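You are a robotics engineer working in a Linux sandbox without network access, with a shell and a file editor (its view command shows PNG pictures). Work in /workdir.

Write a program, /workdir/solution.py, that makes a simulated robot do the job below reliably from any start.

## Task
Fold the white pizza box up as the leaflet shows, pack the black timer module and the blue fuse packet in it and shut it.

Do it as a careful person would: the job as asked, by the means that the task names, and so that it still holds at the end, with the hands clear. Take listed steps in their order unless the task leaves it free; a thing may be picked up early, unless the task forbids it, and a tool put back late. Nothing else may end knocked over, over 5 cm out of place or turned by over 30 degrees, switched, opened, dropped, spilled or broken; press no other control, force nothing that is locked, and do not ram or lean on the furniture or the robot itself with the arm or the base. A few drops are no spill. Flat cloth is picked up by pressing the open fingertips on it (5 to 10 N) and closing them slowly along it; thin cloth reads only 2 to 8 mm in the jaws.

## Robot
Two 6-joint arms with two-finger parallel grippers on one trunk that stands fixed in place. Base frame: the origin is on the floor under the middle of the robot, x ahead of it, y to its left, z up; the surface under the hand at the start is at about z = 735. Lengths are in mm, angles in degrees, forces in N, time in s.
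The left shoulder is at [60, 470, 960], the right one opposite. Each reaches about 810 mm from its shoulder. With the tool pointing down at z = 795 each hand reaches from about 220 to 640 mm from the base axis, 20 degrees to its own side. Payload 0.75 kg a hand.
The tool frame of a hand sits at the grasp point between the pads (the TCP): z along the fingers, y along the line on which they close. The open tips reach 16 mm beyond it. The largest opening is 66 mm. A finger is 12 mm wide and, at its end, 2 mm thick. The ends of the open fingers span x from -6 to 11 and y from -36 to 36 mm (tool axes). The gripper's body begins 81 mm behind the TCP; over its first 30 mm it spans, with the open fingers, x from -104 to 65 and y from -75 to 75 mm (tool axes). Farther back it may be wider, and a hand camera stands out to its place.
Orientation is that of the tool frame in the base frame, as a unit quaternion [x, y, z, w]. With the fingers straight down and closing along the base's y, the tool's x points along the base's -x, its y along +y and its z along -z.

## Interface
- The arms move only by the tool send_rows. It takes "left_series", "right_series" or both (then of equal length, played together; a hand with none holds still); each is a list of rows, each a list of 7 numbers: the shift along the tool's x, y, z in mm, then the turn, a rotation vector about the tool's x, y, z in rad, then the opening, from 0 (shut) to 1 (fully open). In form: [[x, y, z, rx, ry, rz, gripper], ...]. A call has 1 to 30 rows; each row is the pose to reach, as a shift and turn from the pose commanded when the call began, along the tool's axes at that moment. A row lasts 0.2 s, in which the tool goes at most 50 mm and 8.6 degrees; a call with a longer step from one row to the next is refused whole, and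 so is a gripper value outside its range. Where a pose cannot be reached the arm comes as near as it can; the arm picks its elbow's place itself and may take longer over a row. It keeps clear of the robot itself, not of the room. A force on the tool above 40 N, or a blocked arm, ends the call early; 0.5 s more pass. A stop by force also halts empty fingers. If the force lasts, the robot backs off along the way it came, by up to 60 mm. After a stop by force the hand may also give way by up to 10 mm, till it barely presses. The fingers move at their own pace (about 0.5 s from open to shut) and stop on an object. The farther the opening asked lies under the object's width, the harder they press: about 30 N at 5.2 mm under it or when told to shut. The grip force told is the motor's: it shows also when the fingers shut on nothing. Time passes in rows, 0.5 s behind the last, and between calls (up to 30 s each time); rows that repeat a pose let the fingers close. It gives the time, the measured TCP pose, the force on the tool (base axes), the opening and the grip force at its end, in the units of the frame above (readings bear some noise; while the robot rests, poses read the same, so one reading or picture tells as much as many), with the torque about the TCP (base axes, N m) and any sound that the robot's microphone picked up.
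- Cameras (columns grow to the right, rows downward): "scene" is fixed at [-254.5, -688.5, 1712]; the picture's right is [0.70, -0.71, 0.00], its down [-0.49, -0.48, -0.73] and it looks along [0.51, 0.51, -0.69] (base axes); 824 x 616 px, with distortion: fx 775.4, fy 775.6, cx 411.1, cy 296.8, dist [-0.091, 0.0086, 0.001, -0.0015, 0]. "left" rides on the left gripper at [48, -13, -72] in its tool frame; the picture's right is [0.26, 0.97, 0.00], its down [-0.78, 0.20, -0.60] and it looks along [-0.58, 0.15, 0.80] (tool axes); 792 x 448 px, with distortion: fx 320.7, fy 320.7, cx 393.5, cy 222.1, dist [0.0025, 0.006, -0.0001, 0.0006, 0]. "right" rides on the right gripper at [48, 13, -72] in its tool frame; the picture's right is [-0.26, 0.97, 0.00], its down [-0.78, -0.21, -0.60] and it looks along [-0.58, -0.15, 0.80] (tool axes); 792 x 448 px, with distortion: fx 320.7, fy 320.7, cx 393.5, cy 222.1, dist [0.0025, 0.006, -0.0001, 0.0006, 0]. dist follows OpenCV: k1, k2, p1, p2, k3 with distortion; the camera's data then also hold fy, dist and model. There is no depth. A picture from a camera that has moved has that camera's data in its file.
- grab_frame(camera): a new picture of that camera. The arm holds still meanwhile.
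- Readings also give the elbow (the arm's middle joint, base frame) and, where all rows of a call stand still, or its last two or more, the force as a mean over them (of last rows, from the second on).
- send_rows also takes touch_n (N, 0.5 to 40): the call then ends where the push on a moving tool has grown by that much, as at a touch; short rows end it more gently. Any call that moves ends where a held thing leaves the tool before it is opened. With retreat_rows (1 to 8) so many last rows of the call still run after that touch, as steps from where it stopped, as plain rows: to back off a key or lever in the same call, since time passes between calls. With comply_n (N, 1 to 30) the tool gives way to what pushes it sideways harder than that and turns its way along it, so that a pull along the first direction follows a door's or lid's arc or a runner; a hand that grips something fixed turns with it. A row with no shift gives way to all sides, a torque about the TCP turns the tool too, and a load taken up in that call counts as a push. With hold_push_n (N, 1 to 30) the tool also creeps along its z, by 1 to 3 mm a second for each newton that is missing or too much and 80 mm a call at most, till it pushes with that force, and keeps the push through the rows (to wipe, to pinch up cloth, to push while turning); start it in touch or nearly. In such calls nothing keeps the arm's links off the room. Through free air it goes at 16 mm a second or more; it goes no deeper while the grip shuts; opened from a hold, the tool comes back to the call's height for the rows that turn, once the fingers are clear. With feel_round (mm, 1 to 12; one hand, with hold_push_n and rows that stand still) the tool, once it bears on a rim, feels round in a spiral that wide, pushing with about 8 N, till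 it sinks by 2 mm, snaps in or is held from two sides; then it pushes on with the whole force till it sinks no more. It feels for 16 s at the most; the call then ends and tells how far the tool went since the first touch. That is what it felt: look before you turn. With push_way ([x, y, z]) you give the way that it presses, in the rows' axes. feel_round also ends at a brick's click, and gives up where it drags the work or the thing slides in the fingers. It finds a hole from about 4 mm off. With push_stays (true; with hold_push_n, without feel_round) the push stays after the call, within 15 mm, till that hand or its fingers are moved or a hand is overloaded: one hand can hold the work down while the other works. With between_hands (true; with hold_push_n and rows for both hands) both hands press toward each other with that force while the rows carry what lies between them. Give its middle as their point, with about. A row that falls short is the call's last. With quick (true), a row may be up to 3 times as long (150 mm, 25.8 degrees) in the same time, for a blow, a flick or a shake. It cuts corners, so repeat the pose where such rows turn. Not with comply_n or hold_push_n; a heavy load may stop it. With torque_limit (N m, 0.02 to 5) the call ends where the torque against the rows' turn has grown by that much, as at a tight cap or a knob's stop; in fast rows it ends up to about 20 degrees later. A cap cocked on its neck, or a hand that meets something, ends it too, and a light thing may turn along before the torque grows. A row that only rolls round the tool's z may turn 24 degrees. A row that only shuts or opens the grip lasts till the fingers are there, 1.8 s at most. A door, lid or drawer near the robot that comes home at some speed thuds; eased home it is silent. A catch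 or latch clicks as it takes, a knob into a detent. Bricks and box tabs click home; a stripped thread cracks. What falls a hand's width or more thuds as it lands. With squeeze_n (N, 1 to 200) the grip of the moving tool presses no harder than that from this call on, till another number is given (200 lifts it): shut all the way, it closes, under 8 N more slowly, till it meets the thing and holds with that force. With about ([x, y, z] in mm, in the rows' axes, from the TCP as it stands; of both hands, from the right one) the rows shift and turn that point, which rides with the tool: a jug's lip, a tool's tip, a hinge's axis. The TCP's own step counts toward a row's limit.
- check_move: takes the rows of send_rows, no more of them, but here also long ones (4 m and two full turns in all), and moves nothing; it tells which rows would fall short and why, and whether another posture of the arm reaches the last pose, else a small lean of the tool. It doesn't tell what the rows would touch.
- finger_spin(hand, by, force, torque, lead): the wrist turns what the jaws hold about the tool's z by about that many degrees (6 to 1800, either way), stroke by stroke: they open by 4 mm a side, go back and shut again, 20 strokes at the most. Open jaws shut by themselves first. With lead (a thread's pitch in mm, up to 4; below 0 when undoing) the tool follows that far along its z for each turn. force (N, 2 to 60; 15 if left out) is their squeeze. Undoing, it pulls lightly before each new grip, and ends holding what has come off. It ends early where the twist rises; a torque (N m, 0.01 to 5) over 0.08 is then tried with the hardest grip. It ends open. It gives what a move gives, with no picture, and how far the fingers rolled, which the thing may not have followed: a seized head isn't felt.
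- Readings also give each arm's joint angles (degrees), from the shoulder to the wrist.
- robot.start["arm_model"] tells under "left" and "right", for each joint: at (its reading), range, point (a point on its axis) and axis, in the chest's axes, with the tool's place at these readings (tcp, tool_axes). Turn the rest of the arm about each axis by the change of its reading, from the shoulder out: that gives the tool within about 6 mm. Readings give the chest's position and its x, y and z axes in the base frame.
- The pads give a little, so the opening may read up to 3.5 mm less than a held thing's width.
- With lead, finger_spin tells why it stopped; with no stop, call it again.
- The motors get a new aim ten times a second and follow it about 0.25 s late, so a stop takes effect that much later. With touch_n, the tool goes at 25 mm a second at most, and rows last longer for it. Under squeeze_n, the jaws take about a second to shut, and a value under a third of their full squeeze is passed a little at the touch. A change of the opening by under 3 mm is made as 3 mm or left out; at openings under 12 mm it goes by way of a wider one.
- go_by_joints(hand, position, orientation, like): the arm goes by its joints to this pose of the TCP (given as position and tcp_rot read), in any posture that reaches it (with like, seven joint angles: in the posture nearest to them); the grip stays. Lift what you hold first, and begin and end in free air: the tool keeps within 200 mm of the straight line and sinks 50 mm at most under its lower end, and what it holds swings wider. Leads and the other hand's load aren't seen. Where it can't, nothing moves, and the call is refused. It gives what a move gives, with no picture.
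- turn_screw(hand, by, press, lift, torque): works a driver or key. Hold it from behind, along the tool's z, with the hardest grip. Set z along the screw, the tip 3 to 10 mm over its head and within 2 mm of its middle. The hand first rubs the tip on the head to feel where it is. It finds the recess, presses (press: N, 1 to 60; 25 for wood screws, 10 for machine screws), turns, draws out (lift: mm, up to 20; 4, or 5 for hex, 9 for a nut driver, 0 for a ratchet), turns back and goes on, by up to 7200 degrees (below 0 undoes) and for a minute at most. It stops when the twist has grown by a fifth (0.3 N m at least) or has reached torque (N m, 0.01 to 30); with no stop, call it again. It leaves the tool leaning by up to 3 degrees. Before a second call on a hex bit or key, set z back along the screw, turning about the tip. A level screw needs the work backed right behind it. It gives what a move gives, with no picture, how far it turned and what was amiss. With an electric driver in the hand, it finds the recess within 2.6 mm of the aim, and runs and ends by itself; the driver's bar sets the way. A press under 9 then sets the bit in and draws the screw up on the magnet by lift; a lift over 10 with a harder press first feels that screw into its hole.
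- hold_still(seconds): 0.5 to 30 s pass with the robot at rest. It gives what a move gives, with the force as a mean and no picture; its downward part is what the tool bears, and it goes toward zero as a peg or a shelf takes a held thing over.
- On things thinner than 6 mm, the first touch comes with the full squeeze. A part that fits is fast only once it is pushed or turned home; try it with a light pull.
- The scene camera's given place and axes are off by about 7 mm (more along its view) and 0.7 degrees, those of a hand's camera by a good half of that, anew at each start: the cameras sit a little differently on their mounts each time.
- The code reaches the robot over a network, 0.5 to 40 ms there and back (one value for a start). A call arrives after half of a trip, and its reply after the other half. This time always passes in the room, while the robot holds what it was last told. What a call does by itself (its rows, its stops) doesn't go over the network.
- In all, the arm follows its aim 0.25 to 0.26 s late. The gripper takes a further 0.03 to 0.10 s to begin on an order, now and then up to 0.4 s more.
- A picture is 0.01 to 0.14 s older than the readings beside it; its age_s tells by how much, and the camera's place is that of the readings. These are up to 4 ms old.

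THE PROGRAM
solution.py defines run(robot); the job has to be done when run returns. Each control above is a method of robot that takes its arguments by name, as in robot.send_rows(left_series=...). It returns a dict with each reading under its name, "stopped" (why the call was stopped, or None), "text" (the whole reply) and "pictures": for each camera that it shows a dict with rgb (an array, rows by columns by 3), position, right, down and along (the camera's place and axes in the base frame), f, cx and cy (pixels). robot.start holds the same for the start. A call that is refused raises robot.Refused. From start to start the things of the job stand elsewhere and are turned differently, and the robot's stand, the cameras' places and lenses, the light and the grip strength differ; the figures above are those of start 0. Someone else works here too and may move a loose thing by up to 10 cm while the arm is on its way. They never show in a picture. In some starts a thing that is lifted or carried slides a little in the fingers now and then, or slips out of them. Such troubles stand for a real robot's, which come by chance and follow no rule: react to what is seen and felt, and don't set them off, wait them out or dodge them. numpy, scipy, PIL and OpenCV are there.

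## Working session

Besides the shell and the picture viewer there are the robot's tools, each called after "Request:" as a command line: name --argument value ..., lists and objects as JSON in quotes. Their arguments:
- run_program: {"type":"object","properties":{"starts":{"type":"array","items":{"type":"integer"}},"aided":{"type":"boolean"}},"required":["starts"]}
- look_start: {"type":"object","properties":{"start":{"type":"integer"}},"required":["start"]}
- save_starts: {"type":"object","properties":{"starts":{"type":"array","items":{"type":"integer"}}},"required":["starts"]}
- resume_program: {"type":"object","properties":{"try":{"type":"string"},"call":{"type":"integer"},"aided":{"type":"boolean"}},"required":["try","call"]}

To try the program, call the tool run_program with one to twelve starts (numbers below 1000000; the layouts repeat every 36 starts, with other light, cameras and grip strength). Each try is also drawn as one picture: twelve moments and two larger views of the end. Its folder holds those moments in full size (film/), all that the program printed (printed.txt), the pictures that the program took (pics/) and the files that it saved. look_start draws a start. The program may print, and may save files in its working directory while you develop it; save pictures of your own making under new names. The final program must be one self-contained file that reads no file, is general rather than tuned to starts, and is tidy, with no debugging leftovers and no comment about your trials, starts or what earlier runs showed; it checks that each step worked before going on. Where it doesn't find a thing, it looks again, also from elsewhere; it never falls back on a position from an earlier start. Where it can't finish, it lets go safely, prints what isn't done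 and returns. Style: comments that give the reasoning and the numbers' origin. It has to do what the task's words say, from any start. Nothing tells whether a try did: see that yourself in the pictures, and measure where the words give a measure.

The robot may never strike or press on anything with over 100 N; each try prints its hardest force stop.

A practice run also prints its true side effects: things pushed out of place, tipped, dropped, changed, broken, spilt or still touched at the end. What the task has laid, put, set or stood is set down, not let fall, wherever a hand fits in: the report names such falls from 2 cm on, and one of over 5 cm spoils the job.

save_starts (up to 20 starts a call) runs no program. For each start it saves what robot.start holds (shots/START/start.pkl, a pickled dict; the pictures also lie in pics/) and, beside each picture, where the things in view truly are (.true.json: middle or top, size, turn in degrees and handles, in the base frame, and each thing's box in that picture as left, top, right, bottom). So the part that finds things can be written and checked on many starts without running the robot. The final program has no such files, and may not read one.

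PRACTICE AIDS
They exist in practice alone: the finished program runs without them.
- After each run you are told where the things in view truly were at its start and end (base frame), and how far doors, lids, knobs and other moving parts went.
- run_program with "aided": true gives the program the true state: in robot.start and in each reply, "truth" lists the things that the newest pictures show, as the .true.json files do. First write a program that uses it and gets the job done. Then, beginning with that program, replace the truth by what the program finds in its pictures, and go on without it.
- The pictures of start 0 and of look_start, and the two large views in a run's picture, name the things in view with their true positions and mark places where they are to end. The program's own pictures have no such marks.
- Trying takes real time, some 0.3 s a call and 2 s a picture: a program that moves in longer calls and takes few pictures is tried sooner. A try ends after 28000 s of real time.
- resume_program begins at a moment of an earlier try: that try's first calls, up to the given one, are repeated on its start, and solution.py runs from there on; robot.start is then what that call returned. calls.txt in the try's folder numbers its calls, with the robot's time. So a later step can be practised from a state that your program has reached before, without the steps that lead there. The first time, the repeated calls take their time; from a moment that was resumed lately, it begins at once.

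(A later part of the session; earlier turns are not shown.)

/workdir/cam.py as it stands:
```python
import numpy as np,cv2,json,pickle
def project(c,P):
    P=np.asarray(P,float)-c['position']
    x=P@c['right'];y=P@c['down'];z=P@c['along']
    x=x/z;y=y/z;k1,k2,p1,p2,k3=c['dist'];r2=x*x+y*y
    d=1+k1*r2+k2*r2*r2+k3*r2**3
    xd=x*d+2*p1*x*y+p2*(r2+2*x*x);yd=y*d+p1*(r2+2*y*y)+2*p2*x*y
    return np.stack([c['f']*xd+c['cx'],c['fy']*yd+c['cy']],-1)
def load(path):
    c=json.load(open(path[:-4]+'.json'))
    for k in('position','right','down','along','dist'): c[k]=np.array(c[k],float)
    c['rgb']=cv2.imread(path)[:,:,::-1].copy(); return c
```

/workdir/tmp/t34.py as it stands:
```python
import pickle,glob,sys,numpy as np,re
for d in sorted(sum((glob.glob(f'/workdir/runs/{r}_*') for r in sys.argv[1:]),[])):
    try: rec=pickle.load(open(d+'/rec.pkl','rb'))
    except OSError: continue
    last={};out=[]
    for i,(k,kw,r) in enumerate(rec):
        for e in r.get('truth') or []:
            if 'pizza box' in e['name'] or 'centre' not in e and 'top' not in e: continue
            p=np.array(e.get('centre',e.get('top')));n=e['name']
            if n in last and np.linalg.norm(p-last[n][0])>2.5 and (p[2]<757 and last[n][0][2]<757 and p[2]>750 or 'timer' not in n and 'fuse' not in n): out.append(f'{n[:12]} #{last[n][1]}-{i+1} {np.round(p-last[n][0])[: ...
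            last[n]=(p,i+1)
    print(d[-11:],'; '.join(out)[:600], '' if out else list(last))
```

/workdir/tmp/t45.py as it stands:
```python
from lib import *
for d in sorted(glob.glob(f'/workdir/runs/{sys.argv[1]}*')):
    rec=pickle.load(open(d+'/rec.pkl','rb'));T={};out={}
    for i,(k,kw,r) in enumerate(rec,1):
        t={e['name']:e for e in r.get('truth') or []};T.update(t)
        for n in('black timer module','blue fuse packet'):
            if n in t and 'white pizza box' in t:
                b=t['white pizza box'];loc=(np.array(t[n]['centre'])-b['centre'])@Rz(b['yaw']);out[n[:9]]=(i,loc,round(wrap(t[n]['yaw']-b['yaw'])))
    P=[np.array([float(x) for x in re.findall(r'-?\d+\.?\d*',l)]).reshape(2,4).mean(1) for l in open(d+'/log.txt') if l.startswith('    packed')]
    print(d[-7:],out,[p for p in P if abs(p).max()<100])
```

```bash
cd /workdir && ./sum.py 055; grep -h "BUG\|short\|all done" runs/055_*/log.txt | sort | uniq -c | sort -rn | head -30; ./py tmp/t45.py 055; python3 tmp/t34.py 055
```

```text
== start36 @406,-37,-7 S>404,39,9 S>423,82,26(miss 9/69) S>422,101,38 liftsi-[3l]=10 S>424,62,39 liftsi+[14r]=14 S>424,43,38 foldsi-[6r]=82 foldsi+[2l]=83(s82,83) D>360,-22,-30 fe+[9r]=84 D>420,-20,-20 fe-[12r]=84 be-[17l]=89 D>360,99,-20 D>342,119,-10 D>322,138,-0 be+[14l]=88 tipfr[6l]=17(s81,84) D>344,80,0 D>362,59,0 D>400,18,-20 <click, click> rollfr[1r]=89/82/97#356 D>379,-99,10 tipfl[11r]=18 foldfl[8l]=51 tipwi-[4r]=18 tipwi+[5r]=17 D>381,-76,20 foldwi+[8l]=98 D>459,-18,70 D>465,-17,89 foldwi-[9r]=96 D>403,-22,19 D>363,-42,-1 raisba[10l]=46/0/52/96/98#540 {#540 [ 0. -0.2 -0. ] ba-6 li+8 288/324 4.0s BAD} pack[13r]=#565 pack[6r]=#589 shutli[18l]=87/96/84/96/97#621 @366,-38,-2 | stage 8 done, robot 1426 s, real 2305 s
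== start40 @453,61,179 S>432,64,-154(miss 16/84) S>407,63,-136(miss 17/68) S>404,60,-132 liftsi+[7l]=13 liftsi-[10r]=14 foldsi+[6r]=83(s14,83) foldsi-[4l]=84 fe-[13l]=85 fe+[6l]=84 be+[13r]=89 D>380,20,-110 D>383,18,-60 be-[20l]=89 tipfr[12l]=18(s84,83) D>382,-1,-50 <click, click> rollfr[1r]=89/85/94#270 D>380,-99,10 tipfl[12r]=19 foldfl[8l]=53 tipwi+[6r]=16 D>382,-120,-10 tipwi-[13r]=18 foldwi-[7l]=98 D>360,-60,21 foldwi+[8l]=99 raisba[5l]=44/0/53/98/99#407 pack[17r]=#437 nofind nofind nofind nofind nofind nofind nofind nofind !!the fuse packet was not found!! pack[8r]=#457 nofind nofind nofind nofind nofind nofind nofind nofind !!the fuse packet was not found!! pack[7r]=#477 nofind nofind nofind nofind pack[7r]=#509 shutli[12l]=87/96/84/97/98#542 @361,-56,21 | stage 8 done, robot 1217 s, real 2028 s
== start53 @475,27,-2 S>476,11,-32(miss 27/96) S>466,17,-46(miss 12/48) S>448,-22,-68(miss 9/74) liftsi-[4r]=0 S>442,-21,-70 liftsi-[4r]=13 liftsi+[13l]=14 foldsi-[7l]=83 foldsi+[4r]=84(s83,84) fe+[4r]=84 D>439,-40,-30 fe-[9r]=85 be-[13l]=89 D>441,59,-120 be+[5r]=90 tipfr[6r]=16(s83,84) D>442,-19,-60 <click, click> rollfr[-2r]=89/80/99#302 D>462,119,-160 D>461,120,160 tipfl[15l]=18 foldfl[5r]=53 D>458,81,-120 D>440,-56,-50 tipwi-[11r]=17 D>440,79,-130 tipwi+[11l]=18 D>459,101,-170 D>460,78,140 D>502,2,100 foldwi+[9l]=92 foldwi-[5r]=97 be-[3r]=89 D>501,0,70 D>501,-1,60 D>441,-20,20 raisba[6l]=46/0/54/97/92#566 pack[5r]=#595 D>440,-60,-40 pack[7r]=#633 D>438,-22,-10 !!the flap did not go in!! shutli[12l]=51/45/54/96/91(moved 25)#679 !!the flap did not go in!! shutli[8l]=65/46/54/95/90#709 shutli[4l]=87/96/84/94/90#739 @455,-44,-2 | stage 8 done, robot 1635 s, real 2635 s
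== start59 @317,31,-6 S>376,21,-27(miss 10/89) S>391,16,-54(miss 18/83) S>392,18,-85(miss 18/90) S>384,17,-98 liftsi-[17r]=4 liftsi-[17r]=15 liftsi+[20l]=14 foldsi-[9l]=85 foldsi+[10r]=82(s85,82) fe+[3r]=84 fe-[7l]=85 be-[5l]=87 be+[9r]=88 tipfr[5r]=19(s83,83) D>380,42,-130 <click, click> rollfr[0l]=89/84/96#325 D>401,103,-160 D>379,120,170 tipfl[12l]=19 foldfl[4r]=54 tipwi-[4l]=18 tipwi+[4l]=18 D>400,160,-170 foldwi+[9r]=92 D>401,100,150 foldwi-[11r]=100 D>459,40,100 D>462,40,60 D>363,-58,11 D>321,-82,0 raisba[11l]=41/0/54/100/92#529 pack[20r]=#560 nofind nofind pack[15r]=#595 shutli[14l]=87/96/84/98/91#626 @323,-79,0 | stage 8 done, robot 1429 s, real 2349 s
== start63 @412,21,2 S>429,20,-24(miss 17/79) S>411,19,-45(miss 16/70) S>386,16,-66(miss 11/68) S>364,-4,-86(miss 11/66) liftsi-[19r]=15 liftsi+[17l]=14 foldsi-[11l]=82 foldsi+[6r]=84(s82,84) fe+[8r]=85 !!the arms would touch!! fe-[6l]=87(moved 20) D>360,2,-90 be-[12l]=89 be+[11r]=88 tipfr[4l]=18(s82,84) D>381,1,-40 <click, click> rollfr[2r]=89/83/96#275 D>444,-80,40 tipfl[18r]=18 foldfl[7l]=52 D>360,-77,-10 tipwi-[12r]=17 tipwi+[6r]=12 D>500,-58,60 foldwi+[14l]=98 foldwi-[8r]=100 D>381,-37,1 raisba[10l]=40/5/52/100/98#433 !!row 16 (right hand): the held thing left the tool!! pack[11r]=#453 !!the timer module is no longer where it was!! pack[10r]=#467 pack[9r]=#496 pack[3r]=#526 shutli[17l]=87/96/84/100/98#558 @382,-32,0 | stage 8 done, robot 1268 s, real 2142 s
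== start65 @466,21,-4 S>466,15,-19 S>453,16,-44(miss 20/83) S>445,16,-67(miss 10/67) S>447,17,-77(miss 10/33) S>441,18,-80 liftsi-[5r]=14 liftsi+[15l]=14 foldsi-[9l]=82 foldsi+[5r]=85(s82,85) fe+[3r]=85 D>440,22,-50 D>442,17,-0 fe-[10r]=85 be-[11l]=87 D>438,40,-60 D>439,21,-120 be+[11r]=88 tipfr[7r]=17(s81,85) <click, click> rollfr[-1l]=89/89/90#307 D>458,83,-140 D>461,120,-160 D>464,122,160 tipfl[15l]=18 foldfl[5r]=55 D>440,101,-120 D>441,1,-51 tipwi-[7r]=18 D>438,61,-130 tipwi+[11l]=18 D>460,100,-151 D>462,102,160 D>480,77,140 D>520,38,120 D>539,18,110 foldwi+[9l]=92 foldwi-[9r]=100 D>480,19,40 D>442,-20,20 raisba[6l]=38/0/55/100/92#562 pack[5r]=#588 D>438,-21,-39 D>437,-42,-61 pack[7r]=#634 D>442,39,-11 shutli[13l]=87/96/83/99/91#675 @443,42,-11 | stage 8 done, robot 1525 s, real 2468 s
== start66 @443,-3,37 S>464,-6,62(miss 21/84) S>460,25,79 liftsi-[8l]=14 liftsi+[13r]=14 S>462,-4,70 foldsi-[9r]=82 foldsi+[4l]=86(s82,86) D>442,22,20 D>419,38,0 D>401,38,-39 D>383,-3,-69 fe+[7r]=85 D>361,-17,-89 !!the arms would touch!! fe-[10l]=87(moved 20) be-[9l]=87 {#235 [ 0.6 0.8 -0. ] si--11 be-+3 342/371 0.7s BAD} be+[12r]=88 {#249 [ 0.2 0.2 -0.2] si--11 be-+3 352/385 0.8s BAD} D>380,-0,-110 tipfr[10r]=18(s81,85) D>420,44,-129 <click, click> rollfr[-1l]=89/87/92#317 D>422,101,-160 D>419,121,-170 D>381,141,170 tipfl[12l]=17 foldfl[3r]=53 tipwi-[4l]=18 D>380,182,-170 tipwi+[16l]=18 foldwi+[8r]=97 D>402,121,151 foldwi-[9r]=101 be+[15l]=88 D>463,81,100 D>422,36,31 D>361,-21,-0 raisba[11l]=38/0/53/101/97#533 pack[11r]=#564 pack[3r]=#590 shutli[19l]=85/78/88/100/97#623 shutli[12l]=85/78/88/100/97#635 shutli[9l]=52/45/56/100/97(moved 20)#650 {#650 [-0.8 -0.8 0. ] to-7 in+8 ba-4 li+5 fl+33 168/265 22.1s BAD} D>379,-2,-0 {#663 [-0.2 -1.1 -0. ] to-7 in+8 ba-4 li+5 fl+37 wi-+10 171/272 20.6s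 BAD} !!the box is no longer where it was!! shutli[5l]=52/45/56/100/97#671 {#671 [ 0.6 -0.5 -0.1] to-7 in+8 ba-3 li+4 fl+37 wi-+13 209/265 4.2s BAD} shutli[1l]=87/96/84/99/96#702 {#702 [-0.1 -0.3 0. ] to-7 in+7 wi-+14 257/356 31.6s BAD} @380,-1,-1 {#706 [-0.2 -0.1 0.1] to-7 in+7 wi-+14 265/356 13.6s BAD} | stage 8 done, robot 1650 s, real 2666 s
== start67 @380,120,-26 S>384,120,-2 S>420,163,26(miss 10/96) liftsi-[3l]=15 S>427,80,29 S>422,63,39 liftsi+[13r]=15 S>423,40,38 foldsi-[7r]=83 foldsi+[2l]=82(s82,82) D>380,59,-40 fe+[-1r]=86 D>421,40,40 fe-[16r]=84 be-[5l]=88 be+[5l]=88 D>379,79,-10 tipfr[10l]=18(s83,83) D>381,41,-10 <click, click> rollfr[-3r]=89/88/91#303 D>484,-62,49 tipfl[16r]=17 foldfl[8l]=54 D>441,-22,19 D>340,-23,-30 tipwi-[14r]=18 tipwi+[4r]=12 D>442,-21,29 D>479,-39,49 foldwi+[12l]=97 foldwi-[3r]=87 foldwi-[4r]=96 D>403,-21,9 D>382,-42,-0 raisba[11l]=47/0/54/96/89#505 pack[12r]=#533 pack[4r]=#560 shutli[16l]=87/96/83/95/89#592 @385,-38,-1 | stage 8 done, robot 1339 s, real 2246 s
== start68 @391,36,20 S>418,29,-5(miss 25/75) S>429,22,-36(miss 15/88) S>385,17,-65(miss 12/99) S>382,13,-95(miss 14/87) liftsi-[17r]=14 liftsi+[20l]=14 foldsi-[10l]=84 foldsi+[9r]=83(s84,83) fe+[5r]=84 fe-[5l]=84 be-[7l]=87 be+[8r]=88 tipfr[4r]=17(s84,82) D>379,-20,-50 <click, click> rollfr[2r]=89/80/99#251 D>381,-98,10 tipfl[12r]=18 foldfl[8l]=52 D>358,-77,-10 tipwi-[12r]=18 tipwi+[8r]=11 D>378,-77,20 foldwi+[9l]=98 D>461,0,70 D>460,41,90 foldwi-[9r]=96 D>440,40,40 D>359,-21,-0 raisba[7l]=43/7/52/96/98#439 pack[11r]=#470 nofind nofind pack[4r]=#500 shutli[19l]=87/96/84/95/98#529 @360,-19,-1 | stage 8 done, robot 1227 s, real 2061 s
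== start69 @401,38,-4 !!row 3 (left hand): 41 N !! S>403,37,-6(miss 85/90) S>411,33,-36(miss 16/85) S>409,-5,-65(miss 16/91) S>386,-22,-79 liftsi-[17r]=14 liftsi+[14l]=14 foldsi-[10l]=83 foldsi+[6r]=85(s83,85) fe+[6r]=85 D>378,5,-100 fe-[10l]=84 be-[5l]=88 be+[12r]=88 tipfr[7r]=18(s84,85) D>382,61,-130 <click, click> rollfr[0l]=89/88/91#259 D>380,102,-161 D>381,100,170 tipfl[12l]=19 foldfl[7r]=52 tipwi-[6l]=18 D>340,139,-150 tipwi+[20l]=18 foldwi+[5r]=93 D>342,99,170 D>360,83,159 foldwi-[10r]=102 D>342,82,169 !!row 29 (row 29: the arm would meet the other arm; short by 6.0 mm and 0.0 d!! raisba[8r]=34/0/53/102/93#438 D>420,-22,120 pack[9r]=#482 pack[4r]=#513 D>380,39,149 shutli[8r]=87/96/84/101/92#556 @380,38,150 | stage 8 done, robot 1289 s, real 2150 s
== start70 @447,37,-2 S>452,41,-34(miss 19/95) S>431,19,-55(miss 17/76) S>406,-0,-69 liftsi-[9r]=14 liftsi+[13l]=15 foldsi-[8l]=83 foldsi+[7r]=84(s83,84) fe+[8r]=86 D>400,18,-11 fe-[8r]=85 be-[19l]=88 D>400,19,-110 be+[12r]=88 tipfr[8r]=20(s82,85) D>426,37,-120 <click, click> rollfr[-1l]=89/87/92#267 D>442,99,-150 D>419,120,160 tipfl[17l]=18 foldfl[6r]=56 D>420,96,-121 D>400,-38,-50 tipwi-[12r]=18 D>400,140,-150 tipwi+[14l]=19 foldwi+[4r]=96 D>422,102,150 foldwi-[9r]=99 D>458,20,60 D>403,-40,30 raisba[3l]=37/0/56/99/96#468 !!the timer module is no longer where it was!! pack[13r]=#483 !!something is in the way of the fingers!! pack[11r]=#497 pack[10r]=#525 pack[3r]=#553 !!the flap did not go in!! shutli[7l]=50/35/56/99/96(moved 40)#573 shutli[3l]=87/95/84/98/95#605 @424,-71,25 | stage 8 done, robot 1433 s, real 2396 s
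== start71 @452,5,4 S>432,13,-27(miss 16/92) S>400,12,-45(miss 25/79) S>388,16,-58(miss 10/44) S>366,-4,-85(miss 16/85) liftsi-[19r]=13 liftsi+[16l]=14 foldsi-[10l]=82 foldsi+[6r]=84(s82,84) fe+[8r]=85 !!the arms would touch!! fe-[5l]=88(moved 20) be-[11l]=87 be+[7r]=87 tipfr[5l]=18(s82,82) D>361,20,-70 D>383,17,-40 <click, click> rollfr[1r]=89/80/99#271 D>381,-40,10 D>398,-60,20 tipfl[10r]=18 foldfl[7l]=53 D>362,-77,-10 tipwi-[11r]=17 tipwi+[6r]=12 D>504,-61,60 foldwi+[14l]=95 foldwi-[7r]=94 D>365,-40,-0 raisba[10l]=33/5/53/94/95#452 pack[13r]=#486 pack[6r]=#515 shutli[18l]=51/42/56/93/95(moved 33)#550 shutli[9l]=87/96/84/92/93#577 @374,-68,-0 | stage 8 done, robot 1286 s, real 2207 s
     12 -- all done
      1 Trying again: row 29 (row 29: the arm would meet the other arm; short by 6.0 mm and 0.0 degrees)
      1   [key] 432 right hand o row 29 (row 29: the arm would meet the other arm; short by 6.0 mm and 0.0 degrees)
      1     short 620 3.3 [ 4.1  1.9 -2. ]
      1     short 521 3.2 [-3.3  2.4  1. ]
      1     short 513 3.4 [ 0.8 -0.2 -2.2]
      1     short 509 3.2 [ 1.8  1.6 -1.8]
      1     short 494 10.8 [-6.  -3.1 20.5]
      1     short 488 3.6 [ 2.9  2.9 -2.8]
      1     short 447 4.0 [-0.9  1.3  0.7]
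      1     short 435 3.0 [ 3.8 -2.2 -2.5]
      1     short 409 3.1 [-1.7  1.1 -1.6]
      1     short 402 3.6 [ 1.  -0.4 -1.4]
      1     short 287 3.4 [-1.6 -1.   1.4]
      1     short 252 6.5 [-0.6 -0.8 -1.4]
      1     short 171 3.2 [ 2.6 -2.3 -1.5]
      1     short 154 4.1 [-0.9  0.5 -1.6]
start36 {'black tim': (627, array([-31.2,  10.5,  10. ]), -91), 'blue fuse': (627, array([37.8, 10.7, 10. ]), -91)} []
start40 {'blue fuse': (543, array([38.9,  6.5, 10. ]), 90), 'black tim': (548, array([-32.2,   8.1,  10. ]), 90)} []
start53 {'black tim': (745, array([-32.3,   8.9,  10. ]), 0), 'blue fuse': (745, array([39.8,  5.4, 10. ]), 90)} []
start59 {'black tim': (632, array([-34.,  10.,  10.]), 90), 'blue fuse': (632, array([40., 10., 10.]), 90)} []
start63 {'black tim': (564, array([-32.,  11.,  10.]), -90), 'blue fuse': (564, array([40., 10., 10.]), 90)} []
start65 {'black tim': (681, array([-32.5,  10. ,  10. ]), -179), 'blue fuse': (681, array([39.5,  6.7, 10. ]), -90)} []
start66 {'black tim': (708, array([-33.,  10.,  10.]), -180), 'blue fuse': (708, array([40.,  8., 10.]), 90)} []
start67 {'black tim': (598, array([-31.2,  10.5,  10. ]), -180), 'blue fuse': (598, array([41.9,  7.7, 10. ]), -91)} []
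start68 {'black tim': (535, array([-32.4,   9.9,  10. ]), 91), 'blue fuse': (535, array([42.8,  6.5, 10. ]), 90)} []
start69 {'black tim': (561, array([-31.2,   6.7,  10. ]), 90), 'blue fuse': (561, array([40.8,  8.9, 10. ]), 90)} []
start70 {'black tim': (611, array([-30.3,  35.9,  10. ]), -175), 'blue fuse': (611, array([37.7, 36.2, 10. ]), 175)} []
start71 {'black tim': (583, array([-33.,  10.,  10.]), 90), 'blue fuse': (583, array([38.,  7., 10.]), 89)} []
055_start36  ['black timer module', 'blue fuse packet', 'small goods board', 'yellow towel', 'blue t-shirt', 'box leaflet']
055_start40 black timer  #422-423 [4. 1.] 
055_start53 black timer  #56-57 [-2. -2.]; small goods  #56-62 [-2. -2.]; black timer  #586-587 [2. 3.] 
055_start59 black timer  #550-551 [1. 3.]; blue fuse pa #583-584 [2. 2.] 
055_start63 black timer  #485-486 [ 2. -2.]; black timer  #486-487 [0. 2.]; black timer  #487-488 [-1. -3.]; blue fuse pa #509-510 [ 3. -1.]; blue fuse pa #515-516 [ 1. -1.] 
055_start65 black timer  #62-63 [-3. -6.]; blue fuse pa #62-63 [-8. -4.]; small goods  #62-63 [-6. -5.]; black timer  #577-578 [4. 4.]; black timer  #578-579 [-2. -1.]; black timer  #580-581 [2. 4.] 
055_start66  ['black timer module', 'blue fuse packet', 'small goods board', 'yellow towel', 'blue t-shirt']
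055_start67 blue fuse pa #545-546 [-1. -3.]; blue fuse pa #551-552 [ 0. -3.] 
055_start68 black timer  #460-461 [2. 3.]; blue fuse pa #490-491 [ 0. -1.]; blue fuse pa #491-492 [1. 0.] 
055_start69 black timer  #469-470 [2. 4.]; blue fuse pa #500-501 [-1. -2.]; blue fuse pa #502-503 [3. 3.] 
055_start70 black timer  #475-476 [22. 34.]; blue fuse pa #511-512 [-1.  3.]; black timer  #513-514 [0. 3.]; black timer  #518-519 [ 3. -4.]; blue fuse pa #568-569 [-3.  5.]; black timer  #569-570 [-2.  5.]; blue fuse pa #569-570 [-2.  5.] 
055_start71 black timer  #475-476 [1. 2.]; black timer  #476-477 [-2.  0.]; blue fuse pa #505-506 [0. 2.] 
```

```bash
cd /workdir && grep -n "find\|Trying\|STEP pack" runs/055_start40/log.txt | cut -c1-170; cat tmp/t53.py; ls runs/055_start40/pics | tail -70 | tr '\n' ' '
```

```text
114:STEP pack timer module 17 ['right', (0, -15), []]
115:    find 412 timer module True 0.87 [ 361.8 -284.4  744. ] 94
116:    find 414 timer module True 0.93 [ 361.7 -283.4  744. ] 94
117:    find 418 timer module True 0.91 [ 360.7 -284.5  744. ] 92
119:    find 436 timer module True 0.89 [327.8 -61.7 738. ] 110
121:STEP pack fuse packet 8 ['right', (0, -15), []]
122:    find 442 fuse packet False 0.64 None None
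123:    find 444 fuse packet False 0.32 None None
124:    find 446 fuse packet False 0.65 None None
125:    find 448 fuse packet False 0.31 None None
126:    find 450 fuse packet False 0.63 None None
127:    find 452 fuse packet False 0.38 None None
128:    find 454 fuse packet False 0.45 None None
129:    find 456 fuse packet False 0.49 None None
130:Trying again: the fuse packet was not found
132:STEP pack fuse packet 7 ['right', (180, 15), []]
133:    find 462 fuse packet False 0.64 None None
134:    find 464 fuse packet False 0.32 None None
135:    find 466 fuse packet False 0.63 None None
136:    find 468 fuse packet False 0.31 None None
137:    find 470 fuse packet False 0.64 None None
138:    find 472 fuse packet False 0.38 None None
139:    find 474 fuse packet False 0.43 None None
140:    find 476 fuse packet False 0.47 None None
141:Trying again: the fuse packet was not found
143:STEP pack fuse packet 7 ['right', (0, -28), []]
144:    find 482 fuse packet False 0.64 None None
145:    find 484 fuse packet False 0.32 None None
146:    find 486 fuse packet False 0.64 None None
147:    find 488 fuse packet False 0.3 None None
148:    find 490 fuse packet True 0.66 [ 443.1 -281.9  744. ] -84
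149:    find 492 fuse packet True 0.92 [ 441. -279.  744.] 92
150:    find 497 fuse packet True 0.88 [ 442.  -276.9  744. ] 92
152:    find 508 fuse packet True 0.87 [395.3 -36.2 738. ] 110
from lib import *
ims=[]
for a in sys.argv[1:]:
    run,n=a.split(':');n=int(n);rec=pickle.load(open(f'runs/{run}/rec.pkl','rb'))
    while rec[n-1][0]!='grab_frame' or rec[n-1][1]['camera']!='right': n+=1
    v=pic(run,n)[0];ims.append(np.uint8(v.rgb[...,::-1]));print(run,n,v.p)
while len(ims)%2: ims.append(ims[0]*0)
cv2.imwrite('tmp/o.png',np.vstack([np.hstack(ims[i:i+2]) for i in range(0,len(ims),2)]))
498_right.json 498_right.png 500_right.json 500_right.png 502_right.json 502_right.png 504_right.json 504_right.png 506_right.json 506_right.png 508_right.json 508_right.png 510_left.json 510_left.png 511_right.json 511_right.png 514_right.json 514_right.png 516_right.json 516_right.png 518_right.json 518_right.png 521_right.json 521_right.png 523_right.json 523_right.png 525_right.json 525_right.png 527_right.json 527_right.png 529_right.json 529_right.png 531_left.json 531_left.png 532_right.json 532_right.png 535_right.json 535_right.png 537_right.json 537_right.png 539_right.json 539_right.png 541_right.json 541_right.png 543_right.json 543_right.png 545_right.json 545_right.png 550_right.json 550_right.png 557_right.json 557_right.png 562_right.json 562_right.png 564_left.json 564_left.png 565_right.json 565_right.png 568_right.json 568_right.png 570_left.json 570_left.png 598_left.json 598_left.png 599_right.json 599_right.png 602_left.json 602_left.png 603_right.json 603_right.png 
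```

```bash
cd /workdir && for s in 53 66 70 71; do echo == $s; awk '/STEP shut/{f=1} f' runs/055_start$s/log.txt | cut -c1-190; done
```

```text
== 53
STEP shut lid 12 ['left', (1, -15), [(1, 0)]]
    glance 651 right 42/50 [-0.1 -0.9 -0.1] off [ 0.  -0.6 -0.1] to+3 in-3 li+3
    glance 653 left 0/1 [0. 0. 0.] off [-0.1 -0.6 -0.2] to+3 in-3 li+3
    steer 1.3 [1.3 1.5] [ 0.4 -0. ]
    steer 1.1 [1.  1.3] [ 0.3 -0.2]
    steer 1.6 [0.4 1.2] [ 0.3 -0.1]
    steer 0.9 [0.1 1.1] [ 0.5 -0.2]
    steer 1.6 [0.4 1. ] [1. 0.]
    steer 2.2 [0.7 1.1] [1.6 0.6]
    steer 2.3 [1.1 2.7] [ 1.5 -1.3]
    steer 5.8 [0.  3.4] [ 0.3 -5. ]
    steer 13.3 [-1.6  0.8] [-1.9 -5. ]
Trying again: the flap did not go in
  look 679 fr=89 to=80 in=99 ba=51 li=45 fl=54 si-=90 fe-=90 be-=89 wi-=96 si+=89 fe+=90 be+=89 wi+=91 |[444.  -43.5  -5.7] off [0.4 0.  0. ] to+3 in-3 151/164 6.8s 
STEP shut lid 8 ['left', (1, -15), [(1, 0)]]
    glance 684 right 35/41 [-0.  -0.5 -0.2] off [ 0.4 -0.5 -0.1] to+3 in-3
    glance 686 left 7/8 [ 0.   0.  -0.1] off [ 0.4 -0.4 -0.2] to+3 in-3
    steer 1.5 [1.1 1.1] [ 0.2 -0.5]
    steer 1.6 [1.2 0.7] [0.3 0.1]
    steer 1.7 [0.6 0.6] [0.6 0.1]
    steer 1.8 [0.1 0.8] [0.5 0.1]
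    steer 3.3 [2.  1.7] [-0.5  0.3]
    steer 2.0 [2.7 1.6] [-0.3  0. ]
    steer 2.3 [2.8 1.9] [ 0.2 -0.7]
    steer 2.0 [1.5 2.1] [ 0.3 -4.7]
    steer 9.0 [-1.1 -1.3] [-0.2 -5. ]
Trying again: the flap did not go in
  look 709 fr=89 to=80 in=99 ba=65 li=46 fl=54 si-=90 fe-=90 be-=89 wi-=95 si+=89 fe+=90 be+=89 wi+=90 |[451.4 -45.3  -3.5] off [-0.1 -0.4  0.2] to+3 in-3 li+5 fl-5 167/182 8.1s 
STEP shut lid 4 ['left', (1, -15), [(1, 0)]]
    glance 714 right 34/45 [-0.4 -1.3 -0.3] off [-0.2 -1.2 -0.3] to+3 in-3 li+3 fl-5
    glance 716 left 7/8 [0.  0.6 0.1] off [-0.1 -0.6 -0.1] to+3 in-3 li+3 fl-5
    steer 1.1 [1.3 1.3] [ 0.2 -0.1]
    steer 1.8 [0.9 0.7] [0.7 0.2]
    steer 2.4 [0.3 0.8] [1.2 0.9]
    steer 3.6 [1.2 1.3] [0.4 0.8]
    steer 2.3 [2.  1.4] [0.2 0.6]
    steer 2.0 [2.6 1.9] [0.3 0.2]
    steer 1.5 [2.6 2.4] [ 1.2 -0.9]
    steer 1.7 [2.3 1.9] [ 1.1 -1. ]
    steer 1.1 [2.  1.7] [ 0.7 -0.8]
    steer 1.9 [1.7 1.4] [ 0.2 -0.4]
  look 739 fr=89 to=80 in=99 ba=87 li=96 fl=84 si-=90 fe-=90 be-=90 wi-=94 si+=90 fe+=90 be+=90 wi+=90 |[454.9 -43.9  -2.3] off [-0.1 -0.6 -0.1] to+3 in-3 269/317 3.6s 
-- stage 8 done, robot 1635 s, real 2635 s
  look 743 fr=89 to=80 in=99 ba=87 li=96 fl=84 si-=90 fe-=90 be-=90 wi-=94 si+=90 fe+=90 be+=90 wi+=90 |[454.9 -43.9  -2.3] off [ 0.2 -0.1 -0. ] to+3 in-3 261/317 0.2s 
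-- all done
== 66
STEP shut lid 19 ['left', (1, 0), [(1, 0)]]
    glance 594 right 36/44 [-1.3  0.2 -0. ] off [-0.8 -0.2 -0. ] to-3 in+4
    glance 596 left 0/1 [0. 0. 0.] off [-0.8 -0.4 -0. ] to-3 in+4
    steer 1.0 [1.7 2.1] [ 0.1 -0.6]
    steer 0.6 [1.8 2.3] [ 0.3 -0.7]
    steer 0.8 [1.5 2.3] [ 0.4 -0.9]
    steer 2.0 [1.8 1.8] [ 1.  -0.6]
    steer 1.1 [1.7 2.3] [1.4 0.6]
    steer 1.6 [2. 2.] [0.9 0.3]
    steer 2.0 [2.4 2.7] [-0.  -1.1]
    steer 1.7 [2.4 3.3] [-0.4 -1.3]
    steer 1.2 [2.3 2.9] [-0.1 -1.1]
    steer 3.4 [ 3.5 -2.2] [ 1.8 -1.4]
  look 623 fr=89 to=86 in=92 ba=85 li=78 fl=88 si-=90 fe-=90 be-=89 wi-=100 si+=90 fe+=90 be+=89 wi+=97 |[366.  -20.6  -0.1] off [ 0.5  0.  -0. ] to-4 in+4 207/249 4.1s 
STEP shut lid 12 ['left', (1, 0), [(1, 0)]]
    glance 627 right 9/18 [0. 0. 0.] off [0.5 0.1 0. ] to-4 in+4
    glance 629 left 37/38 [-1.3  1.1  0. ] off [-0.8  1.2  0.1] to-4 in+4 fl-3
  look 635 fr=89 to=91 in=88 ba=85 li=78 fl=88 si-=90 fe-=90 be-=89 wi-=100 si+=90 fe+=90 be+=89 wi+=97 |[367.7 -19.6   0.2] off [ 0.1 -1.7  0. ] to-8 in+8 186/276 32.8s 
STEP shut lid 9 ['left', (1, 15), [(1, 15)]]
    glance 640 right 6/21 [0. 0. 0.] off [ 0.1 -1.7  0. ] to-8 in+8
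    glance 642 left 35/39 [-1.1  2.7 -0.1] off [-1.   1.1 -0.1] to-8 in+8
  [stopped] 645 stopped (left hand): the force on the tool passed its limit at 42 N (the readings are from after the stop); the commanded pose is now the me
  look 650 fr=89 to=90 in=88 ba=52 li=45 fl=56 si-=90 fe-=90 be-=90 wi-=100 si+=90 fe+=90 be+=90 wi+=97 |[379.  -18.   -6.6] off [-0.8 -0.8  0. ] to-7 in+8 ba-4 li+5 fl+33 168/265 22.1s BAD
goal [380.   0.   0.] 19
slide [ 1.7 18.8  6.6] 12 ((-1, -1, 15),) right
    glance 655 right 43/47 [0.7 0.9 0.1] off [-0.   0.1  0.2] to-7 in+8 ba-4 li+4 fl+33
  look 663 fr=89 to=90 in=88 ba=52 li=45 fl=56 si-=90 fe-=90 be-=90 wi-=100 si+=90 fe+=90 be+=90 wi+=97 |[379.2  -1.6  -0.4] off [-0.2 -1.1 -0. ] to-7 in+8 ba-4 li+5 fl+37 wi-+10 171/272 20.
STEP shut lid 5 ['left', (1, 15), [(1, 0)]]
    glance 668 right 3/32 [0. 0. 0.] off [-0.3 -1.1 -0.1] to-7 in+8 li+5 fl+37 wi-+10
Trying again: the box is no longer where it was
  look 671 fr=89 to=90 in=88 ba=52 li=45 fl=56 si-=90 fe-=90 be-=90 wi-=100 si+=90 fe+=90 be+=90 wi+=97 |[379.2  -1.6  -0.4] off [ 0.6 -0.5 -0.1] to-7 in+8 ba-3 li+4 fl+37 wi-+13 209/265 4.2
goal [380.   0.   0.] 19
STEP shut lid 1 ['left', (1, 15), [(1, 0)]]
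    glance 676 right 10/33 [0. 0. 0.] off [ 0.5 -0.5 -0.1] to-7 in+8 li+4 fl+37 wi-+13
    glance 678 left 0/10 [0. 0. 0.] off [ 0.5 -0.6 -0.2] to-7 in+8 li+4 fl+37 wi-+13
    steer 1.5 [0.4 0.3] [ 0.1 -0.5]
    steer 1.6 [0.9 0. ] [-0.2 -0.5]
    steer 1.3 [1.3 0.3] [-0.3 -0.6]
    steer 1.6 [2. 1.] [-0.5  0.9]
    steer 2.2 [2.2 1.2] [-1.1  0.4]
    steer 1.3 [2.2 1.6] [-1.3  0.4]
    steer 1.1 [1.9 1.9] [-1.1  0.1]
    steer 1.1 [1.6 1.9] [-1.2 -0.3]
    steer 2.6 [ 1.9 -2.2] [ 1.2 -0.5]
    steer 2.2 [ 1.4 -0.8] [-0.6 -1.3]
  look 702 fr=89 to=90 in=89 ba=87 li=96 fl=84 si-=90 fe-=90 be-=89 wi-=99 si+=90 fe+=90 be+=89 wi+=96 |[380.5  -1.4  -0.6] off [-0.1 -0.3  0. ] to-7 in+7 wi-+14 257/356 31.6s BAD
-- stage 8 done, robot 1650 s, real 2666 s
  look 706 fr=89 to=90 in=89 ba=87 li=96 fl=84 si-=90 fe-=90 be-=89 wi-=99 si+=90 fe+=90 be+=89 wi+=96 |[380.5  -1.4  -0.6] off [-0.2 -0.1  0.1] to-7 in+7 wi-+14 265/356 13.6s BAD
-- all done
== 70
STEP shut lid 7 ['left', (1, 15), [(1, -15)]]
    glance 557 right 36/44 [ 0.1  0.1 -0. ] off [ 0.4 -0.3  0.1] to-4 in+4
    glance 559 left 4/4 [-0.1  0.2  0.3] off [0.2 0.  0.4] to-4 in+4
    steer 2.0 [1.1 2.5] [ 4.7 -2.1]
    steer 2.1 [0.9 3. ] [ 4.3 -2.7]
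    steer 2.1 [0.4 3.4] [ 4.8 -2.5]
    steer 5.9 [0.9 1.7] [6.3 0. ]
Trying again: the flap did not go in
  look 573 fr=90 to=74 in=105 ba=50 li=35 fl=56 si-=89 fe-=90 be-=89 wi-=99 si+=89 fe+=90 be+=89 wi+=96 |[423.  -71.7  25. ] off [-0.2  0.2 -0.1] to+9 in-9 ba-3 li+4 111/138 34.8s 
STEP shut lid 3 ['left', (1, 0), [(1, -30)]]
    glance 577 right 26/38 [ 1.3 -0.2  0. ] off [ 1.1 -0.1 -0.1] to+9 in-9 li+3
    glance 579 left 6/9 [ 0.1 -0.2  0. ] off [0.7 0.6 0.2] to-3 in+3 li+4
    steer 2.0 [1.9 1.6] [-0.6  0.4]
    steer 1.4 [2.6 1.3] [ 0.5 -0.5]
    steer 2.0 [2.4 2. ] [ 0.4 -0.6]
    steer 2.7 [2.7 2.8] [-0.4  0.6]
    steer 0.8 [2.9 2.7] [-0.5  0.4]
    steer 0.9 [2.9 2.9] [-0.4  0.1]
    steer 0.3 [2.8 3.1] [ 0.  -0.8]
    steer 2.1 [3.1 1.9] [-2.3 -0. ]
    steer 2.0 [3.4 1.3] [-2.3 -0.4]
    steer 1.3 [3.6 1.1] [-2.3 -0.9]
  look 605 fr=89 to=91 in=88 ba=87 li=95 fl=84 si-=90 fe-=90 be-=89 wi-=98 si+=89 fe+=90 be+=89 wi+=95 |[424.  -70.7  25.3] off [ 0.6 -0.   0.2] to-8 in+8 239/338 28.6s 
-- stage 8 done, robot 1433 s, real 2396 s
  look 609 fr=89 to=91 in=88 ba=87 li=95 fl=84 si-=90 fe-=90 be-=89 wi-=98 si+=89 fe+=90 be+=89 wi+=95 |[424.  -70.7  25.3] off [ 0.6 -0.6  0.2] to-8 in+8 234/353 14.2s 
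-- all done
== 71
STEP shut lid 18 ['left', (1, 0), [(1, 0)]]
    glance 519 right 33/37 [-0.4  0.4  0.2] off [-0.1  0.1  0.2] to+3 in-3
    glance 521 left 1/1 [0.  0.1 0. ] off [-0.1  0.3  0.3] to+3 in-3
    steer 1.2 [2.2 1.4] [-1.   0.2]
    steer 1.6 [1.5 1.9] [-0.8  0.9]
    steer 1.1 [1.5 1.5] [-0.5  0.6]
    steer 1.0 [1.3 2.5] [-0.3  0.3]
    steer 1.0 [2.  1.8] [-1.   0.4]
    steer 1.5 [2.  2.3] [-0.7  0.8]
    steer 2.2 [1.7 2.7] [0.  0.6]
    steer 2.2 [1.4 2.7] [-0.4 -0.1]
    steer 2.1 [1.3 1.9] [-0.4 -0.7]
    steer 4.3 [ 3.5 -3.8] [ 1.5 -1.2]
  look 550 fr=89 to=80 in=99 ba=51 li=42 fl=56 si-=91 fe-=90 be-=89 wi-=93 si+=90 fe+=90 be+=89 wi+=95 |[373.8 -68.6  -0.1] off [-0.3 -0.2  0.1] to+3 in-3 ba+3 li-3 fl+5 135/161 6.5s 
STEP shut lid 9 ['left', (1, 0), [(1, 0)]]
    glance 555 right 19/24 [ 0.  -0.4 -0.2] off [-0.2 -0.6 -0.2] to+3 in-3 li-3 fl+5
    glance 557 left 6/13 [0. 0. 0.] off [-0.2 -0.7 -0.1] to+3 in-3 li-3 fl+5
    steer 1.4 [1.7 0.6] [ 0.2 -0.2]
    steer 1.1 [1.8 1. ] [-0.1  0.1]
    steer 1.1 [1.9 0.9] [-0.4  0.2]
    steer 2.5 [1.4 1.3] [0.2 0.9]
    steer 1.8 [1.  1.7] [-0.4  0.7]
    steer 1.6 [0.9 1.5] [-0.8  0.4]
    steer 2.0 [0.8 1.5] [-1.1 -0.2]
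    steer 1.0 [0.8 1.2] [-1.4 -0.3]
    steer 1.3 [1. 1.] [-1.5  0.1]
    steer 1.0 [1.2 0.7] [-1.7  0.3]
  look 577 fr=89 to=80 in=99 ba=87 li=96 fl=84 si-=91 fe-=90 be-=89 wi-=92 si+=90 fe+=90 be+=89 wi+=93 |[374.1 -67.6  -0.4] off [1.4 0.1 0. ] to+3 in-3 260/351 30.3s 
-- stage 8 done, robot 1286 s, real 2207 s
  look 581 fr=89 to=80 in=99 ba=87 li=96 fl=84 si-=91 fe-=90 be-=89 wi-=92 si+=90 fe+=90 be+=89 wi+=93 |[374.1 -67.6  -0.4] off [ 0.9  0.1 -0.1] to+3 in-3 253/339 12.5s 
-- all done
```

```bash
cd /workdir && cat tmp/t20.py; cat tmp/t40.py; cat lib.py; ./py tmp/t53.py 055_start40:442 055_start40:446 055_start40:450 055_start40:490
```

```text
from lib import *
import sys
run,a,b=sys.argv[1],int(sys.argv[2]),int(sys.argv[3])
d=glob.glob(f'/workdir/runs/{run}*')[0];rec=pickle.load(open(d+'/rec.pkl','rb'));st=pickle.load(open(d+'/state.pkl','rb'))
n0=int(re.search(r'RESUME=\((\d+)',open(d+'/solution.py').read())[1]) if 'RESUME=(' in open(d+'/solution.py').read() else 0
reply={}
m=max(k for k in st['marks'] if k<=a);box=Box(*st['truth'][m])
for i,(k,kw,r) in enumerate(rec):
    reply={**reply,**r};n=i+1+n0
    if a<=n<=b:
        bot=_B() if 0 else type('B',(),{})();bot.reply=reply;s=f'{n} {k[:5]} {len(kw.get("left_series",[]))}/{len(kw.get("right_series",[]))} t{reply["time_s"]:.0f}'
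        for h in('left','right'):
            arm=Arm(bot,h);arm.cal=st['cal'][h=='right'];s+=f' | {box.local(arm.point())} w{arm.width:.0f} F{np.array(reply[h+"_ft_force"])@box.R}'
        t={e['name'].replace('white pizza box ',''):e for e in r.get('truth') or []}
        s+=' '+' '.join(f"{''.join(w[0] for w in n.split())}{t[n]['now']:.0f}" for n in(('front wall','wall top','inner wall','left side','right side','left front ear','right front ear') if len(sys.argv)<5 else ('back wall','lid','lid flap','left lid wing','right lid wing','left side','right side')) if n in t)
        print(s)
import pickle,sys,numpy as np
np.set_printoptions(precision=0,suppress=True)
run,a,b=sys.argv[1],int(sys.argv[2]),int(sys.argv[3])
R=pickle.load(open(f'/workdir/runs/{run}/rec.pkl','rb'))
for i,(k,kw,r) in enumerate(R,1):
    if a<=i<=b:
        t={e['name']:e for e in r.get('truth') or []}
        e=t.get('white pizza box')
        print(i,k,len(kw.get('left_series',kw.get('right_series',[]))),r.get('time_s'),e and (e['centre'],e['yaw']),r.get('left_position'),r.get('right_position'),r.get('left_ft_force'),r.get('right_ft_force'),(r.get('stopped') or '')[:40])
import glob
exec(''.join(open(f).read() for f in sorted(glob.glob('/workdir/src/[a-y]_*.py'))))
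import pickle,json,time,sys
np.set_printoptions(precision=1,suppress=True,linewidth=200)
from cam import load
def draw(view,box,k=1):
    im=cv2.resize(np.uint8(view.rgb)[...,::-1],None,fx=k,fy=k,interpolation=cv2.INTER_CUBIC);e=Edges(view,box,2)
    for p,c in zip(e.pixel,e.confirmed()): cv2.circle(im,tuple(np.int32(((p+.5)*k-.5)*16)),int(16*1.2),(0,200,0) if c else (0,0,255),-1,cv2.LINE_AA,4)
    return im
class Replay:
    """Plays back a recorded try, whatever the arguments."""
    class Refused(Exception): pass
    def __init__(s,run):
        s.dir=sorted(glob.glob(f'/workdir/runs/{run}*'),key=len)[0]; s.rec=pickle.load(open(s.dir+'/rec.pkl','rb')); s.i=0
        s.pics=[p for p in sorted(glob.glob(s.dir+'/pics/*.png'),key=lambda p:int(p.split('/')[-1].split('_')[0])) if not p.split('/')[-1].startswith('000')]; s.k=0
        s.start=dict(s.rec[0][2])
    def __getattr__(s,name):
        def f(**kw):
            while s.rec[s.i][0]!=name and (name=='grab_frame' or s.rec[s.i][0]!='grab_frame'): s.i+=1
            k,a,r=s.rec[s.i]
            if k!=name: return dict(s.last)
            if name=='send_rows':
                while s.i+1<len(s.rec) and s.rec[s.i+1][0]=='send_rows': s.i+=1
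                k,a,r=s.rec[s.i]
            s.i+=1; r=dict(r)
            if name=='grab_frame': r['pictures']={a['camera']:load(s.pics[s.k])}; s.k+=1
            else: s.last=r
            return r
        return f
def frames_of(run):
    """All grabbed pictures of a try: (call, camera, picture, last readings, truth so far)."""
    r=Replay(run); out=[]; reply={}; truth={}
    for i,(k,a,x) in enumerate(r.rec):
        reply={**reply,**x}
        for e in x.get('truth') or []: truth={**truth,e['name'].replace('white pizza box ',''):dict(e,n=i+1)}
        if k=='grab_frame': out.append((i+1,a['camera'],r.pics[r.k],reply,truth)); r.k+=1
    return out
class _B: pass
def looks(run):
    """{call: (views, last box, result, true box)} for each look of a try."""
    d=sorted(glob.glob(f'/workdir/runs/{run}*'))[0];st=pickle.load(open(d+'/state.pkl','rb'));F=frames_of(run);out={}
    n0=min(st['marks']) if not F or F[0][0]<min(st['marks']) and 'RESUME=(' in open(d+'/solution.py').read() else 0
    n0=int(re.search(r'RESUME=\((\d+)',open(d+'/solution.py').read())[1]) if n0 else 0
    def view(n):
        (_,c,p,reply,_),=[f for f in F if f[0]+n0==n];bot=_B();bot.reply=reply;arm=Arm(bot,c);arm.cal=st['cal'][c=='right'];return View(load(p),*arm.camera())
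    for n,(place,angle,result,stage) in st['marks'].items():
        try: out[n]=([view(n+1),view(n+2)],Box(place,angle),result,Box(*st['truth'][n]) if n in st.get('truth',{}) else None)
        except ValueError: pass
    return out
def pic(run,n):
    """View and state of call n of a try."""
    d=sorted(glob.glob(f'/workdir/runs/{run}*'),key=len)[0];st=pickle.load(open(d+'/state.pkl','rb'));F=frames_of(d.split('/')[-1]+'/')if 0 else frames_of(d.split('/')[-1])
    src=open(d+'/solution.py').read();n0=int(re.search(r'RESUME=\((\d+)',src)[1]) if 'RESUME=(' in src else 0
    (_,c,p,reply,truth),=[f for f in F if f[0]+n0==n];bot=_B();bot.reply=reply;arm=Arm(bot,c);arm.cal=st['cal'][c=='right'];return View(load(p),*arm.camera()),st,arm,truth
TN={'white pizza box':('base',0,0),'front wall':('front',0,-83.2),'wall top':('top',0,-108.2),'inner wall':('inner',0,-132.5),'back wall':('back',0,83.3),'lid':('lid',0,161.3),'lid flap':('flap',0,234.9)}
for w,s,t in(('left',-1,'-'),('right',1,'+')):
    TN.update({w+' side':('side'+t,s*113.2,0),w+' front ear':('front ear'+t,s*113,-85.3),w+' back ear':('back ear'+t,s*113,82.6),w+' lid wing':('wing'+t,s*102.7,164)})
def truth_box(T,st):
    last=max(e['n'] for e in T.values());b=T['white pizza box']
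    box=Box((*b['centre'][:2],b['yaw']),{TN[n][0]:e['now'] for n,e in T.items() if n in TN and 'now' in e})
    use=[n for n,e in T.items() if n in TN and e['n']>=last-1]
    def res(x):
        R,t=box.but(place=x).frames();return np.concatenate([(t[NAMES.index(TN[n][0])]+R[NAMES.index(TN[n][0])]@[*TN[n][1:],0]-T[n]['centre'])[:2] for n in use]+[(x-box.place)*.05])
    t=box.but(place=least_squares(res,box.place,loss='soft_l1').x);a,b=[Box(p) for p in st['g']]
    return t.but(place=[*(b.origin+b.R@a.R.T@(t.origin-a.origin))[:2],wrap(t.place[2]+b.place[2]-a.place[2])])
def all_glances(run):
    d=sorted(glob.glob(f'/workdir/runs/{run}*'),key=len)[0];st=pickle.load(open(d+'/state.pkl','rb'))
    for n,c,p,reply,T in frames_of(run):
        if n in st['glances']:
            bot=_B();bot.reply=reply;arm=Arm(bot,c);arm.cal=st['cal'][c=='right'];place,angle,loose=st['glances'][n]
            yield n,View(load(p),*arm.camera()),arm,Box(place,angle),loose,truth_box(T,st) if T else None
055_start40 442 [ 299.2 -309.2  967.9]
055_start40 446 [ 297.6 -322.7  968.8]
055_start40 450 [ 311.8 -190.9  967.8]
055_start40 490 [ 310.5 -192.2  965.6]
```

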